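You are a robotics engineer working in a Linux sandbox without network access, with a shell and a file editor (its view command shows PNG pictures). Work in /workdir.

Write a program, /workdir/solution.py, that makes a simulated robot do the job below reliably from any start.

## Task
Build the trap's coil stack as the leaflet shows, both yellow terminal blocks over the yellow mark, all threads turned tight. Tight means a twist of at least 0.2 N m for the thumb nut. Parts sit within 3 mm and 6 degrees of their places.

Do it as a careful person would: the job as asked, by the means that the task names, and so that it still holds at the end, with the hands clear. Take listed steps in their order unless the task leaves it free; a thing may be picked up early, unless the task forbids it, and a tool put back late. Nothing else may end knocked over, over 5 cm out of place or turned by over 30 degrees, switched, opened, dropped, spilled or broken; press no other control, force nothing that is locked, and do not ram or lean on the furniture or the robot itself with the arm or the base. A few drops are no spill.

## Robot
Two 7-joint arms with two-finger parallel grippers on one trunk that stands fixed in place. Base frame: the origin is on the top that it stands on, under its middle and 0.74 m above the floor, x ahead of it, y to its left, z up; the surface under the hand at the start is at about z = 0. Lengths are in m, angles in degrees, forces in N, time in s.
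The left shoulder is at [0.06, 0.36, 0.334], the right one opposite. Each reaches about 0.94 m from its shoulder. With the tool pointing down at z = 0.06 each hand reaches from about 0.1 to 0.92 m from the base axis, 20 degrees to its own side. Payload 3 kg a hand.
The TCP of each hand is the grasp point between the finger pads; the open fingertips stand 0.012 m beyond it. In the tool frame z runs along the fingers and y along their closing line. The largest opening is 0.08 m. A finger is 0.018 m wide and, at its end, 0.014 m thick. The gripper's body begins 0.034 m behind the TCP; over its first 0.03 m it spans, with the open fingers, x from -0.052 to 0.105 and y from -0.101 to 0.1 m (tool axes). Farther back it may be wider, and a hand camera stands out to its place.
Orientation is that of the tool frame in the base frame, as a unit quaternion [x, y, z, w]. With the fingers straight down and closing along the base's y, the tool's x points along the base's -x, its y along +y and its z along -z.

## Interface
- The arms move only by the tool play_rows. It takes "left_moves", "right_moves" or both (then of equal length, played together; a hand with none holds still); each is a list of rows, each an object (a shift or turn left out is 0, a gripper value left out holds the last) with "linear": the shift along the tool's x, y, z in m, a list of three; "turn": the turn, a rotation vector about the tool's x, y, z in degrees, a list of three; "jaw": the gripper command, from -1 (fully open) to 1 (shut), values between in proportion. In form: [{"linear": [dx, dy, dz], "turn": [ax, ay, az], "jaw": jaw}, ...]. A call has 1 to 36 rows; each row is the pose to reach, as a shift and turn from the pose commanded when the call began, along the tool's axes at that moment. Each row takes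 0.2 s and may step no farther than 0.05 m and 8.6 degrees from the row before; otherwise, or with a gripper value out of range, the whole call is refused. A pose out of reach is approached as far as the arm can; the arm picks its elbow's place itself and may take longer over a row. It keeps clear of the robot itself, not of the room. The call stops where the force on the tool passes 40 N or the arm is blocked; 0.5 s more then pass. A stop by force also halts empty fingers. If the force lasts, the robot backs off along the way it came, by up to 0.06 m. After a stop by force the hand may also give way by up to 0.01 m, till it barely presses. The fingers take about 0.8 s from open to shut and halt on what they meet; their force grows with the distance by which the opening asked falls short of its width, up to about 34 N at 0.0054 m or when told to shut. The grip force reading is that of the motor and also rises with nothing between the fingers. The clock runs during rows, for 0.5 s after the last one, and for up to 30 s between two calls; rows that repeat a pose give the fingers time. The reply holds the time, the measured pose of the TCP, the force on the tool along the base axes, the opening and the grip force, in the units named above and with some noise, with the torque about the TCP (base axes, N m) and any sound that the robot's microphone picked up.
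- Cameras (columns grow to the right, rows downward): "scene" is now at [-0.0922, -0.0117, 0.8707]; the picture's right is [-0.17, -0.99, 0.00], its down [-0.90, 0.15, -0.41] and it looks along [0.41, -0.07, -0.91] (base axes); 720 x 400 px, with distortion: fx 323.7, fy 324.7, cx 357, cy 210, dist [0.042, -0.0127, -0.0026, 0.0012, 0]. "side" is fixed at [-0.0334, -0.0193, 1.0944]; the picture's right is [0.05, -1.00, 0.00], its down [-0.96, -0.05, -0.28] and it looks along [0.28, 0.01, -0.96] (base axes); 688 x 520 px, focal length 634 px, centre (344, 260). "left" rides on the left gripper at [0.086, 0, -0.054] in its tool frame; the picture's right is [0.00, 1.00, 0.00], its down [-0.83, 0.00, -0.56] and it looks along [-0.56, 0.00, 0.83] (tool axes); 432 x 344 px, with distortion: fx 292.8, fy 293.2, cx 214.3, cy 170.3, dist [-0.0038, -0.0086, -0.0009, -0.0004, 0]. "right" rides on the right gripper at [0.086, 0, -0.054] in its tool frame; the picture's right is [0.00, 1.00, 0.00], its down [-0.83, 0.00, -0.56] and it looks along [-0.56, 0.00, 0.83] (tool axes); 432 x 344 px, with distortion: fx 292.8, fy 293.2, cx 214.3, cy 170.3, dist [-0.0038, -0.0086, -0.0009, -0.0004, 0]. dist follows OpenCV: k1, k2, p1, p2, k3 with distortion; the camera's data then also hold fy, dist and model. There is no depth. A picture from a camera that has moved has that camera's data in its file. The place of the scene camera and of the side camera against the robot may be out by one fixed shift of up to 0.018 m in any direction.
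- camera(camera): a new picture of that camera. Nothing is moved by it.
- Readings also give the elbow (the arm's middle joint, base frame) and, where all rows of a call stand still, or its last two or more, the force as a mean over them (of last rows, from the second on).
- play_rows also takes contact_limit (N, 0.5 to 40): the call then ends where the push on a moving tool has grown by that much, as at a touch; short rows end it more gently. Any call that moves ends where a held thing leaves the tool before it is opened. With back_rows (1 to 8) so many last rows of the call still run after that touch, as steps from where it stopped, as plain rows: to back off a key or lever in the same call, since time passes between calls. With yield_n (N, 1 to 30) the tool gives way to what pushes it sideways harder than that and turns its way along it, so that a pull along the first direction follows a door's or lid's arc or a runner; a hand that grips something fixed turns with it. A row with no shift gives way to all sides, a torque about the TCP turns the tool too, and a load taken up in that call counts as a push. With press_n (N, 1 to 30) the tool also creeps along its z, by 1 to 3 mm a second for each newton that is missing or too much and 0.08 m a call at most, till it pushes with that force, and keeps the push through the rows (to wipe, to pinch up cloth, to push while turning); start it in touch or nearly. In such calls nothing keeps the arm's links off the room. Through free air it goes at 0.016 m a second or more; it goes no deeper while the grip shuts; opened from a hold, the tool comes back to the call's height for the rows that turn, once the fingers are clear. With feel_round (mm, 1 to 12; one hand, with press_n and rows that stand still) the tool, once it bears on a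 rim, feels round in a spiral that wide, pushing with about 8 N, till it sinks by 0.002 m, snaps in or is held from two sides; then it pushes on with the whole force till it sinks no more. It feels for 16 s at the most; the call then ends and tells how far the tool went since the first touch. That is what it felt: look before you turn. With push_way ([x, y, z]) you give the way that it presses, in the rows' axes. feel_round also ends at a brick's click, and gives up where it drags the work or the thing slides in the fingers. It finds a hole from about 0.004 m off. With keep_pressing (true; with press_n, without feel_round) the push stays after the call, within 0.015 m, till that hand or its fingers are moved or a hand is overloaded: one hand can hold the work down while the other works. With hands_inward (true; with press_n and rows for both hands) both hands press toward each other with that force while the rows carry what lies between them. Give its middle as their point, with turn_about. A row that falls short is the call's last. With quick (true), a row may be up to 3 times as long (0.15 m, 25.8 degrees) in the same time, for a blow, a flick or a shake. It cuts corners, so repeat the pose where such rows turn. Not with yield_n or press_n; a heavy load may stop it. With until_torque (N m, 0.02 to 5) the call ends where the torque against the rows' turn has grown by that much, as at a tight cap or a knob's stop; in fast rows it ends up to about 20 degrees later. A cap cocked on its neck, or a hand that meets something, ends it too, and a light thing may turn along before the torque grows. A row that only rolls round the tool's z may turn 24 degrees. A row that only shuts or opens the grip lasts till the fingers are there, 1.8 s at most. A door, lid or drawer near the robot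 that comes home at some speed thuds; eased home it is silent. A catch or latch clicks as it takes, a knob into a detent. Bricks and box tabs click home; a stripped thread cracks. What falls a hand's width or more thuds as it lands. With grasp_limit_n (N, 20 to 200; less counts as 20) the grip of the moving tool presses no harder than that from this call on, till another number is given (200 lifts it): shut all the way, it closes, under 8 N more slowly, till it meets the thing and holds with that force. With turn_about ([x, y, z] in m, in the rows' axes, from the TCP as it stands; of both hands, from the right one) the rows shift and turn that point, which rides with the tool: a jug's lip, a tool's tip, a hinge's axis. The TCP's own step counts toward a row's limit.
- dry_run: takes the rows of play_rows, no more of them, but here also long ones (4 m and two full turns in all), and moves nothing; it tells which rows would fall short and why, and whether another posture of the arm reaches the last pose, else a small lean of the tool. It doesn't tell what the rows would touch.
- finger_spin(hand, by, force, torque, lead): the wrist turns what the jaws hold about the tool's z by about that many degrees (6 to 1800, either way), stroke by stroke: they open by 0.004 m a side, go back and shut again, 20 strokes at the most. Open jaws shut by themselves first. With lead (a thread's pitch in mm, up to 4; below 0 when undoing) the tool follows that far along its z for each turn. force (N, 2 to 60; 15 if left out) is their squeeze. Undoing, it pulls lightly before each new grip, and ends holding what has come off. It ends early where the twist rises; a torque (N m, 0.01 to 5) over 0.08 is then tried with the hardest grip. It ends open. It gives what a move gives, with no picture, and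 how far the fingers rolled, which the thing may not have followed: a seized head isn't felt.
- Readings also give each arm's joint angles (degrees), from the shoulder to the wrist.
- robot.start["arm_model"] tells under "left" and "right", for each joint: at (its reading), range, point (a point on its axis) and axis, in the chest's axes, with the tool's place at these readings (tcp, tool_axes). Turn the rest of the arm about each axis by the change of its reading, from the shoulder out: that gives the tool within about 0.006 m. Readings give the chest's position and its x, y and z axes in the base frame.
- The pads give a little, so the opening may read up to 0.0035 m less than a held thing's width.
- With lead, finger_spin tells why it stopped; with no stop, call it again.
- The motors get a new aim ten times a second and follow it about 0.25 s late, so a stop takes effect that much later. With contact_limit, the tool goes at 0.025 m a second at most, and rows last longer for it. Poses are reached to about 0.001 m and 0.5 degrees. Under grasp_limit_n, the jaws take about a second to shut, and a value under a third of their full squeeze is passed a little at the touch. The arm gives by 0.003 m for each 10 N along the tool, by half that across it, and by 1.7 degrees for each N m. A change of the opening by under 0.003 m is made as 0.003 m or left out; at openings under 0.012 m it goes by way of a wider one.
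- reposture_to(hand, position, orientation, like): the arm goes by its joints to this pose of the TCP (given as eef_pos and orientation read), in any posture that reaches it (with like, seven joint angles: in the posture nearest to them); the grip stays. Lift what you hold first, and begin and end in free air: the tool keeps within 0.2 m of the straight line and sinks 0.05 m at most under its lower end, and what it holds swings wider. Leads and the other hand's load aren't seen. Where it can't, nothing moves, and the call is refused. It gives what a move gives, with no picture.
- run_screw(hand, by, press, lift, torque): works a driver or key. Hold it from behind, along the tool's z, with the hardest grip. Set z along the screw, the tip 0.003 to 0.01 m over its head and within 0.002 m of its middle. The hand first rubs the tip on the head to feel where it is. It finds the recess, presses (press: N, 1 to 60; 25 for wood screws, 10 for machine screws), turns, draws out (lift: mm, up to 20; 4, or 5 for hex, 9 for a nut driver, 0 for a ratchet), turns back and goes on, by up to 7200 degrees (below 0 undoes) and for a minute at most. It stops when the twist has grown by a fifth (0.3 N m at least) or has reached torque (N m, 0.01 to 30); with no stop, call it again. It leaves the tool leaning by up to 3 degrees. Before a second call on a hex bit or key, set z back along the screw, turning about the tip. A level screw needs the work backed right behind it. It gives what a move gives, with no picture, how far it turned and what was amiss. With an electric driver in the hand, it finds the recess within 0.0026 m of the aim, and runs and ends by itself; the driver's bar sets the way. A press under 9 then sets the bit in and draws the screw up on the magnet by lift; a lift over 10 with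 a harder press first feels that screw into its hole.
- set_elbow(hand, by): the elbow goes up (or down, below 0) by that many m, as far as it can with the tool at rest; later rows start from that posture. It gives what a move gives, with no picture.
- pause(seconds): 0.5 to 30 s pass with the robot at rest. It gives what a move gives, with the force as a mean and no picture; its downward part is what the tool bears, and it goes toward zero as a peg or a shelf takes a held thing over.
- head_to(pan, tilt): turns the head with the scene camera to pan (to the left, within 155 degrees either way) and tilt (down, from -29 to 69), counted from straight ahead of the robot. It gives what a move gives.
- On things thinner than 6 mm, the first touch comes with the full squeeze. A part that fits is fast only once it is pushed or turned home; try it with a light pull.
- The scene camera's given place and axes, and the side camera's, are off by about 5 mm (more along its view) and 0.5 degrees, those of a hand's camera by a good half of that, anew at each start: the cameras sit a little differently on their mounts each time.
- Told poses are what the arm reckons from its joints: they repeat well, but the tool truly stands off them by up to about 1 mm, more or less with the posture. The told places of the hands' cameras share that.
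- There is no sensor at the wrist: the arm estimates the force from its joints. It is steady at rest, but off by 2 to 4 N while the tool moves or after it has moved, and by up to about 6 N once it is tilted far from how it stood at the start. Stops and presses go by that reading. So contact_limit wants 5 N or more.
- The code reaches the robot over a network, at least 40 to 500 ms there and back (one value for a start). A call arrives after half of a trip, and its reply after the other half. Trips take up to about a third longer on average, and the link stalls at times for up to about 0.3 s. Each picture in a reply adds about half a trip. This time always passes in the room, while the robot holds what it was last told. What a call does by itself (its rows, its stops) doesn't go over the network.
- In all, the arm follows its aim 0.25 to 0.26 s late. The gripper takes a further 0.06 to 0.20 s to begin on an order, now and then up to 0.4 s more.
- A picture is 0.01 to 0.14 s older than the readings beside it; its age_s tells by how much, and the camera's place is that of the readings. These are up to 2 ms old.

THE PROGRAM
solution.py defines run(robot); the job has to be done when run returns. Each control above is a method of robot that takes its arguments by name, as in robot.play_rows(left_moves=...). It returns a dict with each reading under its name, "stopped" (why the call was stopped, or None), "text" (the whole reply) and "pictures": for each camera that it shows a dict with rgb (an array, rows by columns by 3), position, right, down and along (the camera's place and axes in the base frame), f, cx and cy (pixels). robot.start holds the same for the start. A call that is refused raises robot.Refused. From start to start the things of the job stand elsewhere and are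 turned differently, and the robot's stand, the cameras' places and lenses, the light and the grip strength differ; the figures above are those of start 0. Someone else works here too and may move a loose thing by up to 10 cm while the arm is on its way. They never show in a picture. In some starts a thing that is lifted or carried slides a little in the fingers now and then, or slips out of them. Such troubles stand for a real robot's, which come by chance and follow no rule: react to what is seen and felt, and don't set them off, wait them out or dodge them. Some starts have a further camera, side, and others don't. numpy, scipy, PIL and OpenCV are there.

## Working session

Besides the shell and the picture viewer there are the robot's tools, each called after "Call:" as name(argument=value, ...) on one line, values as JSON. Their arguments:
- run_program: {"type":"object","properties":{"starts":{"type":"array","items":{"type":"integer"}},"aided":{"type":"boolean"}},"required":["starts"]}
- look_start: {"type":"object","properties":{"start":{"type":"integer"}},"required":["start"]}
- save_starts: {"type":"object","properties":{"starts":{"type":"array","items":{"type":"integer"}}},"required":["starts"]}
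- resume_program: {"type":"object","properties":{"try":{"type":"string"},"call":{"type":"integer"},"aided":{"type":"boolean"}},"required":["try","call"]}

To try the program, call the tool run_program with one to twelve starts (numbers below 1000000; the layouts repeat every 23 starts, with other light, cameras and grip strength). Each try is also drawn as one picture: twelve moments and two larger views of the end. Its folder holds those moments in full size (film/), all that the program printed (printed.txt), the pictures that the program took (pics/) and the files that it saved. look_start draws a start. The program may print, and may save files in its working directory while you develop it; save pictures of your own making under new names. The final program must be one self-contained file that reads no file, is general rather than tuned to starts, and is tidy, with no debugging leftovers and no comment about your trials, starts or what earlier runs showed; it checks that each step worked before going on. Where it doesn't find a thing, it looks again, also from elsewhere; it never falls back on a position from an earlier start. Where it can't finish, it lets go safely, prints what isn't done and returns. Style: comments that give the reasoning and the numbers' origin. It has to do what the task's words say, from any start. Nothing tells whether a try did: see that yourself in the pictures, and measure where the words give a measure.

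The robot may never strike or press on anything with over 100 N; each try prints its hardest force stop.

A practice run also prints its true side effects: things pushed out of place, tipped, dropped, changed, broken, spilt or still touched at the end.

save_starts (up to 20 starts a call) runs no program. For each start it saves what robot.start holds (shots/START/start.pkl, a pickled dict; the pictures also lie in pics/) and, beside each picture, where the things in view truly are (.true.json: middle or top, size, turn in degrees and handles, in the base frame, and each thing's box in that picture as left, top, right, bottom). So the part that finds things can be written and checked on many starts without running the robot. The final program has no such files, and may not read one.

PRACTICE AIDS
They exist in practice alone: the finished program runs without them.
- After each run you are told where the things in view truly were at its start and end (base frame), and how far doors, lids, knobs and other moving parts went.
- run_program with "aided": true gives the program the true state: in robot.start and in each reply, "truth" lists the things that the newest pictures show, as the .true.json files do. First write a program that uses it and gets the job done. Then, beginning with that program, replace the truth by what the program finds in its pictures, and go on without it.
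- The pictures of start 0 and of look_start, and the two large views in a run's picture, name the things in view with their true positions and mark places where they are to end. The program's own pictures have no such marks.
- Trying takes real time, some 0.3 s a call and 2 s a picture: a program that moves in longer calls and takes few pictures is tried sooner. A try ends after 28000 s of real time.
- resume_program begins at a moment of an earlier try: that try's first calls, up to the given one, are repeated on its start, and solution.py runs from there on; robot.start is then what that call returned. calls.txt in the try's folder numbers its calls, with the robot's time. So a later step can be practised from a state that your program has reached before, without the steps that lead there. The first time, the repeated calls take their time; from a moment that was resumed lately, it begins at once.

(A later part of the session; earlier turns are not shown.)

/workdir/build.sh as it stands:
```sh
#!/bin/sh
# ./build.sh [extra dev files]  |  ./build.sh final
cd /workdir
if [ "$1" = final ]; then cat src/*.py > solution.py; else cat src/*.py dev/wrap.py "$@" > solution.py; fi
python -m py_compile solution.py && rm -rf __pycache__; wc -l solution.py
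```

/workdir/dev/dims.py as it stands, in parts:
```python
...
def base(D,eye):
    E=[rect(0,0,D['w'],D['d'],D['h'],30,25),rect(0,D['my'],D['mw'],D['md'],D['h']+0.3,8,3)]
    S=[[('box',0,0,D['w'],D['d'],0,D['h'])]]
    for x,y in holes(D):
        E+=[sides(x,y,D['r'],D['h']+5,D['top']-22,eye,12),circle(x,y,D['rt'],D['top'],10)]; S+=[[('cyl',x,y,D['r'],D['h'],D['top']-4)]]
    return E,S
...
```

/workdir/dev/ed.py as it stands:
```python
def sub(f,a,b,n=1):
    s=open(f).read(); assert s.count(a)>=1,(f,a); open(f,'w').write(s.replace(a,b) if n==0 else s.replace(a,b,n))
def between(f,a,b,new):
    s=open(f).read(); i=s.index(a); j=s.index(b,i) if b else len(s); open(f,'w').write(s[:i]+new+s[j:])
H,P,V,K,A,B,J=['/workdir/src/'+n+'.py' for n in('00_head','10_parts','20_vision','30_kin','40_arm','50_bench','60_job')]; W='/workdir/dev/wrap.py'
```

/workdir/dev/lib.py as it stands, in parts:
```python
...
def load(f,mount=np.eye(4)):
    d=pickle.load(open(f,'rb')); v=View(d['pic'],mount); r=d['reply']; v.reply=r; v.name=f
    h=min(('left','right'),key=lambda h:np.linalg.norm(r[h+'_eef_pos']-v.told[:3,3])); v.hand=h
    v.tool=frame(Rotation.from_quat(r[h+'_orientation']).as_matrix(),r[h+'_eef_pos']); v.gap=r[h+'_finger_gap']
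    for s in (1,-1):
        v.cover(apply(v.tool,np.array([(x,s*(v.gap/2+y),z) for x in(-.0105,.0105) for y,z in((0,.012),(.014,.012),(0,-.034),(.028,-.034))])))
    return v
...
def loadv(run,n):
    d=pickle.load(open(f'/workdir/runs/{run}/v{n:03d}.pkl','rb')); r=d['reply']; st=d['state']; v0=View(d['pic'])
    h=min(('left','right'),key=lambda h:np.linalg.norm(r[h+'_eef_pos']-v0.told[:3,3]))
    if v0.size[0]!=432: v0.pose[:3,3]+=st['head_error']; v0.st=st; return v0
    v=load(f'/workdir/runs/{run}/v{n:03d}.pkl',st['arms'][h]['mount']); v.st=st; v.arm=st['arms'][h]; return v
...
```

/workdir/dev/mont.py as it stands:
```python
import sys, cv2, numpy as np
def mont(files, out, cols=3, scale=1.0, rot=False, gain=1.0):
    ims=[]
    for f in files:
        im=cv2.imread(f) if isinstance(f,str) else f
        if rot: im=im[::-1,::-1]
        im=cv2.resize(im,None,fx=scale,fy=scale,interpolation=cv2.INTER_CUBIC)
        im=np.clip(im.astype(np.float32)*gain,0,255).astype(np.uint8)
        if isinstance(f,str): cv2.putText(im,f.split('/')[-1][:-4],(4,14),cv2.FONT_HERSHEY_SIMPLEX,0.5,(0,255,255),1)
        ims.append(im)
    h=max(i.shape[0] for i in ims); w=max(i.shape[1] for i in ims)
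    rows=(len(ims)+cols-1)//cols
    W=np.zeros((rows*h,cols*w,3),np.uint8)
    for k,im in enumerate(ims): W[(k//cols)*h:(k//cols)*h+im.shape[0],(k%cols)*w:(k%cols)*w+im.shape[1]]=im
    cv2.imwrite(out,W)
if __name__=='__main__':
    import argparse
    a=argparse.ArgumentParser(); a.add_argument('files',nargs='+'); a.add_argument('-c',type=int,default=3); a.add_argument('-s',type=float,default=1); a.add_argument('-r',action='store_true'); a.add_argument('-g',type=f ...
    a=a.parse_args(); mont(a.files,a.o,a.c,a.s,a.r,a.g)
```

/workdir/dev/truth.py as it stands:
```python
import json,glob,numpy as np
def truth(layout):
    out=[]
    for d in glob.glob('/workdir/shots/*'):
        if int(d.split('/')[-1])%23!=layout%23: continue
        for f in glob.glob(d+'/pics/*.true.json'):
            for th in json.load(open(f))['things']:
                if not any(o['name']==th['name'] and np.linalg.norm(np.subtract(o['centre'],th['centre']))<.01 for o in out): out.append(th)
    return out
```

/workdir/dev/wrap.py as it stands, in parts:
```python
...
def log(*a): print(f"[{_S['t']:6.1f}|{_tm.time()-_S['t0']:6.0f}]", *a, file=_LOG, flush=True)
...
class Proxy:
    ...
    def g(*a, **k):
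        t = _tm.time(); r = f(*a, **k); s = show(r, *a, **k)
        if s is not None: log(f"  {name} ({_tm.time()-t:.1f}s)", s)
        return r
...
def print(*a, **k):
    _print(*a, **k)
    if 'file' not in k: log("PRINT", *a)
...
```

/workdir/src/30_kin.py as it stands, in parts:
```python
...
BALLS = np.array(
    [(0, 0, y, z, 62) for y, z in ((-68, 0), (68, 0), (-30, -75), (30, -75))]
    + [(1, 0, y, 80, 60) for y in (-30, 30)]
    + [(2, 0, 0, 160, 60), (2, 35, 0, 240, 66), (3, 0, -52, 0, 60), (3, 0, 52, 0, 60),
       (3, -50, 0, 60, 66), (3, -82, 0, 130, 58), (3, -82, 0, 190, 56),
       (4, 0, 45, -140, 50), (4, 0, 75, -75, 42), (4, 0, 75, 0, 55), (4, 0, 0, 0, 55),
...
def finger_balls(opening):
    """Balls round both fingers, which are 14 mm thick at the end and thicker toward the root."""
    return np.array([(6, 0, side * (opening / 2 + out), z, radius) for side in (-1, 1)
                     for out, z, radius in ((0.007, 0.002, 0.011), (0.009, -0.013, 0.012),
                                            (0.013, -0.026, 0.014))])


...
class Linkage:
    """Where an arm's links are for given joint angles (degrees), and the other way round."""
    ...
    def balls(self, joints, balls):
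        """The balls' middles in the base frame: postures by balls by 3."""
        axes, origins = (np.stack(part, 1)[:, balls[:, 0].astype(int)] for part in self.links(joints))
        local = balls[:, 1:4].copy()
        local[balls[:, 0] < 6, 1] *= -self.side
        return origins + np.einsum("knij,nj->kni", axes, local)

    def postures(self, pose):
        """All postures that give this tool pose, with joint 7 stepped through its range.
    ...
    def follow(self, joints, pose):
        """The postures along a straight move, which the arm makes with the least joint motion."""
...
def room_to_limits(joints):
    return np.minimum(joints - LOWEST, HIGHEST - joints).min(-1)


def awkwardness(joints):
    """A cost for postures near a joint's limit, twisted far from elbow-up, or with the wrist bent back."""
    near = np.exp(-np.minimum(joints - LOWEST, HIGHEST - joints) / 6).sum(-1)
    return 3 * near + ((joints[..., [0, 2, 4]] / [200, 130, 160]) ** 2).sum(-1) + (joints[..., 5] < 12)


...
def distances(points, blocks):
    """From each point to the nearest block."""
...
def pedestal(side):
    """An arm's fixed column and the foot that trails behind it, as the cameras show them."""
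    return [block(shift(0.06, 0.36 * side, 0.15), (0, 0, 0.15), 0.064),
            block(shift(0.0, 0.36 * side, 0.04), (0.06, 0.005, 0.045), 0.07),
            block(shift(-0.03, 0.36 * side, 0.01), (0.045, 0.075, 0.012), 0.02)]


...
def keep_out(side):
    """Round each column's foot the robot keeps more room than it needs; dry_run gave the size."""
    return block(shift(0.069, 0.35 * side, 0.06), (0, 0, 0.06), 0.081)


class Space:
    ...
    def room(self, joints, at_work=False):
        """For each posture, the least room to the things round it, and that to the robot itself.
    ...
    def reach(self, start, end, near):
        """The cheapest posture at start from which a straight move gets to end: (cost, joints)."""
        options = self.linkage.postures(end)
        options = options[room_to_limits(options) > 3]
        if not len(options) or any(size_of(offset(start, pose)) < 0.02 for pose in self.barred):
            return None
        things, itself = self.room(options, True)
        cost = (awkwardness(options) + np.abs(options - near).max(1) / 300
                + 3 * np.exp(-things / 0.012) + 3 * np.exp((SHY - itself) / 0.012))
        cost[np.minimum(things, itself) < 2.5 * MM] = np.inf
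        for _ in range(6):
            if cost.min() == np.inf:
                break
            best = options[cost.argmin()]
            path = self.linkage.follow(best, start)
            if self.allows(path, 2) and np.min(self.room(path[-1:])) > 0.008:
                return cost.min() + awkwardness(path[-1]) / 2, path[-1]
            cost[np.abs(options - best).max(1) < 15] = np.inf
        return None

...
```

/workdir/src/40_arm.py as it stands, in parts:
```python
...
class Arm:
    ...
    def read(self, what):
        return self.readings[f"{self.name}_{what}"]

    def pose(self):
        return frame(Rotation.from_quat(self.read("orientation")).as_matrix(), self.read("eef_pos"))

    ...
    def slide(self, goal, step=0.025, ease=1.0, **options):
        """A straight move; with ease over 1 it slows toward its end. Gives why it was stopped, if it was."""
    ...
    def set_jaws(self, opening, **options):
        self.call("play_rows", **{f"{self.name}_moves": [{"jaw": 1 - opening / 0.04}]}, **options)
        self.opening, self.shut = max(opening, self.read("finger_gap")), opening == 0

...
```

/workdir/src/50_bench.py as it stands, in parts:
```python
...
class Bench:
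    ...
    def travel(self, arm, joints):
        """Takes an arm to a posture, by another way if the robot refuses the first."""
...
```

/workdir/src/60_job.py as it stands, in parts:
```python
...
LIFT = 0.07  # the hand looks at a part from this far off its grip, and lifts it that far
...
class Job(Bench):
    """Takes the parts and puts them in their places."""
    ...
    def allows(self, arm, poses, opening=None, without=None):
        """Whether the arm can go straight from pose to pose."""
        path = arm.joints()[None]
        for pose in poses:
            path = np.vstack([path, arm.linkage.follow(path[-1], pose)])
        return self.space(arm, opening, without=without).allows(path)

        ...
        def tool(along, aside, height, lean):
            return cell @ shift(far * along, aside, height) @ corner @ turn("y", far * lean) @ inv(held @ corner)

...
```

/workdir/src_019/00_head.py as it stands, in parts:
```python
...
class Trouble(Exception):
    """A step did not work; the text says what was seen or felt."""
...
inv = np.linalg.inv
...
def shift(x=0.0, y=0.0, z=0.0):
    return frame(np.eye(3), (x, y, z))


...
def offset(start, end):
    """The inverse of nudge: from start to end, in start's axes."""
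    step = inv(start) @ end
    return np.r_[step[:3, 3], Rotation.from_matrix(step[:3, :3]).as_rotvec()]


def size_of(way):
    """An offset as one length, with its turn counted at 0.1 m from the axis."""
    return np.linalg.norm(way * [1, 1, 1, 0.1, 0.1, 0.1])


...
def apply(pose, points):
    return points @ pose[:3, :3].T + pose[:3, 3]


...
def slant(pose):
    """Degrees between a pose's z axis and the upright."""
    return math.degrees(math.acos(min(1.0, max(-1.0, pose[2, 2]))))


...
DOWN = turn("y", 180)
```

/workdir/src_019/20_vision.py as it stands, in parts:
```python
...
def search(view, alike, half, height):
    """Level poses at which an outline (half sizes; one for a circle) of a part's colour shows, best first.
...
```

```bash
cd /workdir/dev; grep -n "choose_pick\|PRINT\|DRY" ../runs/020_start120/log.txt | sed -n '5,32p' | cut -c1-130; cat > t_ref2.py <<'EOF'
exec(open('lib.py').read())
import re
def feat(lk,q,op=.03):
    B=np.vstack([BALLS,finger_balls(op)])
    m=lk.balls(q[None],B)[0]; r=B[:,4]; out=[]
    for bl in (pedestal(lk.side)+[keep_out(lk.side)],pedestal(-lk.side)+[keep_out(-lk.side)]):
        d=distances(m,bl)-r; d[B[:,0]<3]=9
        out+= [round(d.min()*1e3),int(d.argmin())]
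    return out
for d in sorted(glob.glob('/workdir/runs/019_*')+glob.glob('/workdir/runs/020_*')):
    L=open(d+'/log.txt').read().split('\n')
    for i,l in enumerate(L):
        m=re.search(r'#(\d+) camera (left|right)',l)
        if m and any('choose_pick' in x for x in L[i-8:i]) and ' note ' in L[i+1]:
            v=loadv(os.path.basename(d),int(m[1])); lk=Linkage(1 if m[2]=='left' else -1); q=np.array(v.reply[m[2]+'_joint angles'])
            t=lk.tool(q); way=np.array([0,0,1])-t[:3,2]; g=shift(*-way/np.linalg.norm(way)*LIFT)@t
            qe=lk.follow(q,g)[-1]; f=feat(lk,qe,v.arm['opening'])
            if min(f[0],f[2])<45: print(os.path.basename(d),m[1],m[2],(g[:2,3]*1e3).round(),round(slant(g@DOWN)),'own',f[:2],'other',f[2:],'DRY' if 'DRY' in L[i+2] else 'ok' if 'play_r' in L[i+2] else L[i+2][16:60])
EOF
python t_ref2.py
```

```text
115:[ 156.2|   266]   choose_pick (1.5s) right spacer sleeve at [317.78 299.17] tilt 0 cost 1.01
136:[ 180.7|   306]   choose_pick (3.7s) left spacer sleeve at [546.94 354.43] tilt 45 cost 6.54
160:[ 211.5|   349]   choose_pick (2.6s) right spacer sleeve at [163.42 292.9 ] tilt -27 cost 9.14
167:[ 222.8|   363] DRY right hand would fall short: row 2 (row 2: the arm would meet the robot's body; short by 0.036 m and 0.0 d
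168:[ 222.8|   364] DRY right hand would fall short: row 1, 2 (row 1: the arm would meet the robot's body; short by 0.008 m and 3.
169:[ 222.8|   364] DRY right hand would fall short: row 1, 2 (row 1: the arm would meet the robot's body; short by 0.008 m and 3.
170:[ 222.8|   364] PRINT Trying again: the spacer sleeve needs another grip.
171:[ 222.8|   367]   choose_pick (2.9s) right spacer sleeve at [162.49 298.18] tilt -27 cost 9.66
177:[ 229.4|   376] DRY right hand would fall short: row 1, 2 (row 1: the arm would meet the robot's body; short by 0.013 m and 0.
178:[ 229.4|   376] DRY right hand would fall short: row 1, 2 (row 1: the arm would meet the robot's body; short by 0.02 m and 8.0
179:[ 229.4|   377] DRY right hand would fall short: row 2 (row 2: the arm would meet the robot's body; short by 0.035 m and 0.0 d
180:[ 229.4|   377] PRINT Trying again: the spacer sleeve needs another grip.
181:[ 229.4|   379]   choose_pick (2.7s) right spacer sleeve at [162.52 297.86] tilt -27 cost 9.57
187:[ 237.0|   388] DRY right hand would fall short: row 1, 2 (row 1: the arm would meet the robot's body; short by 0.017 m and 0.
188:[ 237.0|   388] DRY right hand would fall short: row 1, 2 (row 1: the arm would meet the robot's body; short by 0.021 m and 9.
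189:[ 237.0|   389] DRY right hand would fall short: row 1, 2 (row 1: the arm would meet the robot's body; short by 0.003 m and 1.
190:[ 237.0|   389] PRINT Trying again: the spacer sleeve needs another grip.
196:[ 243.4|   402]   choose_pick (2.7s) right spacer sleeve at [163.9  296.77] tilt -27 cost 8.90
202:[ 252.2|   413] DRY right hand would fall short: row 1, 2 (row 1: the arm would meet the robot's body; short by 0.022 m and 0.
203:[ 252.2|   414] DRY right hand would fall short: row 1, 2 (row 1: the arm would meet the robot's body; short by 0.021 m and 9.
204:[ 252.2|   414] PRINT Trying again: the spacer sleeve needs another grip.
210:[ 258.0|   426]   choose_pick (4.3s) right spacer sleeve at [163.52 296.95] tilt -27 cost 9.27
216:[ 268.8|   440] DRY right hand would fall short: row 1, 2 (row 1: the arm would meet the robot's body; short by 0.021 m and 0.
217:[ 268.8|   440] DRY right hand would fall short: row 1, 2 (row 1: the arm would meet the robot's body; short by 0.018 m and 8.
218:[ 268.8|   440] PRINT Trying again: the spacer sleeve needs another grip.
224:[ 274.4|   451]   choose_pick (3.2s) right spacer sleeve at [163.83 297.12] tilt 55 cost 10.41
249:[ 308.2|   498]   choose_pick (0.1s) right blue coil at [ 537.64 -397.22] tilt 0 cost 0.41
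275:[ 335.0|   537]   choose_pick (1.6s) right clamp plate at [ 437.01 -231.19] tilt 0 cost 1.03
019_start116 124 left [274. 330.] 45 own [41, 24] other [587, 26] ok
019_start116 279 left [ 176. -342.] 27 own [221, 8] other [4, 25] DRY
019_start116 282 left [ 183. -340.] 55 own [215, 8] other [8, 26] ok
019_start116 294 left [ 240. -320.] 0 own [212, 8] other [43, 25] ok
019_start117 98 right [286. 281.] 0 own [234, 8] other [41, 34] ok
019_start117 119 right [244. 449.] 27 own [204, 8] other [34, 34] ok
019_start118 19 right [218. 207.] 0 own [247, 8] other [21, 34] ok
019_start123 22 left [ 186. -225.] 0 own [244, 8] other [40, 25] ok
019_start123 58 right [215. 303.] 0 own [225, 8] other [21, 25] ok
019_start126 42 right [240. 240.] 0 own [240, 8] other [24, 34] ok
019_start126 259 left [ 177. -367.] 55 own [211, 8] other [3, 26] ok
019_start126 271 left [ 241. -360.] 0 own [206, 8] other [34, 29] ok
019_start127 332 right [175. 234.] 0 own [239, 8] other [28, 25] ok
019_start130 139 right [207. 310.] 15 own [213, 8] other [28, 25] ok
019_start132 111 right [251. 411.] 15 own [204, 8] other [34, 15] ok
019_start132 246 left [ 203. -275.] 0 own [229, 8] other [23, 34] ok
019_start133 68 right [113. 225.] 15 own [242, 8] other [16, 25] ok
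019_start133 216 left [ 232. -317.] 0 own [217, 8] other [34, 25] ok
019_start133 301 left [ 256. -396.] 0 own [201, 8] other [19, 15] ok
019_start134 69 left [174. 382.] 55 own [4, 26] other [581, 23] PRINT Trying again: the glass cell is not wh
019_start134 301 left [ 231. -395.] 15 own [206, 8] other [30, 29] ok
019_start134 312 left [ 235. -397.] 15 own [209, 8] other [17, 26] ok
019_start134 325 left [ 240. -360.] 0 own [206, 8] other [33, 29] ok
020_start118 19 right [219. 207.] 0 own [247, 8] other [21, 34] ok
020_start118 58 right [ 73. 213.] 55 own [219, 8] other [13, 24] PRINT Trying again: the glass cell is not wh
020_start118 67 left [ 75. 219.] 55 own [11, 24] other [363, 21] DRY
020_start118 181 left [ 209. -290.] 0 own [222, 8] other [23, 25] ok
020_start119 134 right [227. 366.] 15 own [209, 8] other [36, 34] ok
020_start120 116 right [165. 292.] 27 own [231, 8] other [9, 25] DRY
020_start120 119 right [163. 299.] 27 own [227, 8] other [4, 25] DRY
020_start120 122 right [164. 297.] 27 own [231, 8] other [5, 25] DRY
020_start120 128 right [166. 297.] 27 own [223, 8] other [7, 25] DRY
020_start120 134 right [163. 295.] 27 own [223, 8] other [6, 25] DRY
020_start120 140 right [166. 296.] 55 own [222, 8] other [9, 26] ok
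020_start121 21 right [216. 257.] 0 own [235, 8] other [43, 25] ok
020_start121 101 right [301. 445.] 15 own [202, 8] other [39, 15] ok
020_start121 129 right [218. 440.] 27 own [204, 8] other [27, 34] ok
020_start121 246 left [ 208. -357.] 15 own [215, 8] other [22, 29] ok
020_start121 257 left [ 240. -320.] 0 own [215, 8] other [42, 25] ok
020_start122 123 left [189. 261.] 45 own [31, 26] other [367, 18] ok
020_start122 203 left [ 192. -269.] 0 own [233, 8] other [18, 25] ok
020_start122 238 right [ 128. -454.] 55 own [14, 26] other [589, 9] ok
020_start125 19 right [252. 320.] 0 own [221, 8] other [33, 34] ok
020_start127 232 right [181. 231.] 0 own [242, 8] other [32, 34] ok
020_start127 242 right [179. 231.] 0 own [242, 8] other [32, 34] ok
020_start128 335 left [ 213. -332.] 15 own [220, 8] other [29, 25] ok
020_start136 160 right [164. 163.] 0 own [251, 8] other [41, 34] ok
020_start137 138 right [194. 238.] 0 own [243, 8] other [36, 25] ok
```

```bash
cd /workdir; python - <<'EOF'
exec(open('/workdir/dev/ed.py').read())
sub(K,'''        options = self.linkage.postures(end)
        options = options[room_to_limits(options) > 3]
        if not len(options) or any(size_of(offset(start, pose)) < 0.02 for pose in self.barred):
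            return None
        things, itself = self.room(options, True)
        cost = (awkwardness(options) + np.abs(options - near).max(1) / 300
''','''        options = self.linkage.postures(end)
        options = options[room_to_limits(options) > 3]
        from_barred = np.array([size_of(offset(start, pose)) for pose in self.barred])
        if not len(options) or (from_barred < 0.02).any():
            return None
        things, itself = self.room(options, True)
        cost = (awkwardness(options) + np.abs(options - near).max(1) / 300 + 4 * np.exp(-from_barred / 0.04).sum()
''')
EOF
cd dev; cat > t_slips.py <<'EOF'
import glob,re,pickle,os,numpy as np
for d in sorted(glob.glob('/workdir/runs/0*')):
    if not os.path.exists(d+'/log.txt'): continue
    L=open(d+'/log.txt').read().split('\n')
    vs=sorted(glob.glob(d+'/v*.pkl'))
    for i,l in enumerate(L):
        if 'slipped out' in l:
            try: b=pickle.load(open(vs[-1],'rb'))['state']['base'][:2,3]*1e3
            except Exception: continue
            prev=[x for x in L[max(0,i-14):i] if re.search(r'#\d+ (repost|play_r)',x)]
            P=[np.array(re.search(r'p=\[([^\]]*)\]',x)[1].split(),float) for x in prev]
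            g=[k for k,x in enumerate(prev) if 'grasp_limit' in x]
            t=lambda x:float(x[1:7])
            print(os.path.basename(d),l.split('the ')[1].split(' slip')[0],'|',prev[-1].split()[3 if prev[-1].split()[2].startswith('#') else 2][:7],'z',P[-1][2],'to base',np.hypot(*(P[-1][:2]-b)).round(),'from grip',(np.linalg.norm(P[-1]-P[g[-1]]).round(),round(t(prev[-1])-t(prev[g[-1]]),1),len(prev)-1-g[-1]) if g else None)
EOF
python t_slips.py
```

```text
013_start19 cell cradle | 138] z 168.6 to base 211.0 from grip (np.float64(150.0), 3.0, 2)
013_start2 red coil | 90] z 162.1 to base 111.0 from grip (np.float64(175.0), 6.9, 3)
013_start3 cell cradle | 170] z 88.3 to base 257.0 from grip (np.float64(70.0), 2.1, 1)
013_start3 cell cradle | 198] z 154.2 to base 98.0 from grip (np.float64(210.0), 4.1, 2)
014_start0 cell cradle | 184] z 160.2 to base 195.0 from grip (np.float64(141.0), 2.8, 2)
014_start1 blue coil | 424] z 88.1 to base 343.0 from grip (np.float64(69.0), 1.5, 1)
014_start7 spacer sleeve | 455] z 100.4 to base 444.0 from grip (np.float64(70.0), 1.5, 1)
014_start7 thumb nut | 1385] z 90.1 to base 360.0 from grip (np.float64(120.0), 3.9, 2)
019_start116 red coil | 99] z 168.2 to base 212.0 from grip (np.float64(150.0), 2.5, 2)
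019_start116 cell cradle | 196] z 114.0 to base 161.0 from grip (np.float64(103.0), 2.6, 2)
019_start117 glass cell | 172] z 94.2 to base 423.0 from grip (np.float64(69.0), 1.3, 1)
019_start123 clamp plate | 460] z 86.6 to base 345.0 from grip (np.float64(70.0), 1.6, 1)
019_start127 thumb nut | 688] z 126.6 to base 166.0 from grip (np.float64(208.0), 3.3, 2)
019_start127 thumb nut | 1229] z 127.4 to base 104.0 from grip (np.float64(150.0), 3.2, 2)
019_start133 thumb nut | 1095] z 70.2 to base 232.0 from grip (np.float64(133.0), 4.8, 3)
019_start134 thumb nut | play_r z 86.8 to base 399.0 from grip (np.float64(70.0), 1.3, 1)
020_start121 glass cell | 183] z 94.4 to base 411.0 from grip (np.float64(69.0), 1.2, 1)
020_start127 thumb nut | 914] z 83.8 to base 198.0 from grip (np.float64(67.0), 1.2, 1)
020_start128 spacer sleeve | 511] z 138.9 to base 100.0 from grip (np.float64(171.0), 3.7, 2)
020_start136 glass cell | 217] z 91.6 to base 512.0 from grip (np.float64(67.0), 1.2, 1)
020_start137 red coil | 137] z 88.2 to base 494.0 from grip (np.float64(70.0), 1.4, 1)
```

```bash
cd /workdir; cat > dev/drops.py <<'EOF'


# ---- practice only: lets parts fall near the base, to try the recovery
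_put = Job.put
_D = dict(rng=None, done=set())
def _put2(self, arm, entry):
    if _D['rng'] is None:
        _D['rng'] = np.random.default_rng(int(abs(self.base[0, 3] * 1e7)) % 100000)
    rng, kind, step = _D['rng'], arm.held.kind, len(self.built)
    if step not in _D['done']:
        _D['done'].add(step)
        if rng.random() < (0.33 if kind.count == 1 else 0.22):
            self.travel(arm, entry.joints)
            for _ in range(20):
                a, d = rng.uniform(0, 6.283), rng.uniform(0.0, 0.12)
                goal = shift(d * math.cos(a), d * math.sin(a), rng.uniform(0, 0.02)) @ arm.aim
                if self.allows(arm, [goal]): break
            arm.slide(goal)
            held, arm.held = arm.held, None
            arm.set_jaws(kind.opening); arm.lost_at = arm.pose()
            print(f"FORCED DROP of {kind.name} step {step} at base", (apply(inv(self.base), (arm.pose() @ held.pose)[:3, 3]) * 1e3).round())
            raise Trouble("forced slip")
    return _put(self, arm, entry)
Job.put = _put2
Job.tighten_real = Job.tighten
EOF
./build.sh dev/drops.py
```

```text
1843 solution.py
```

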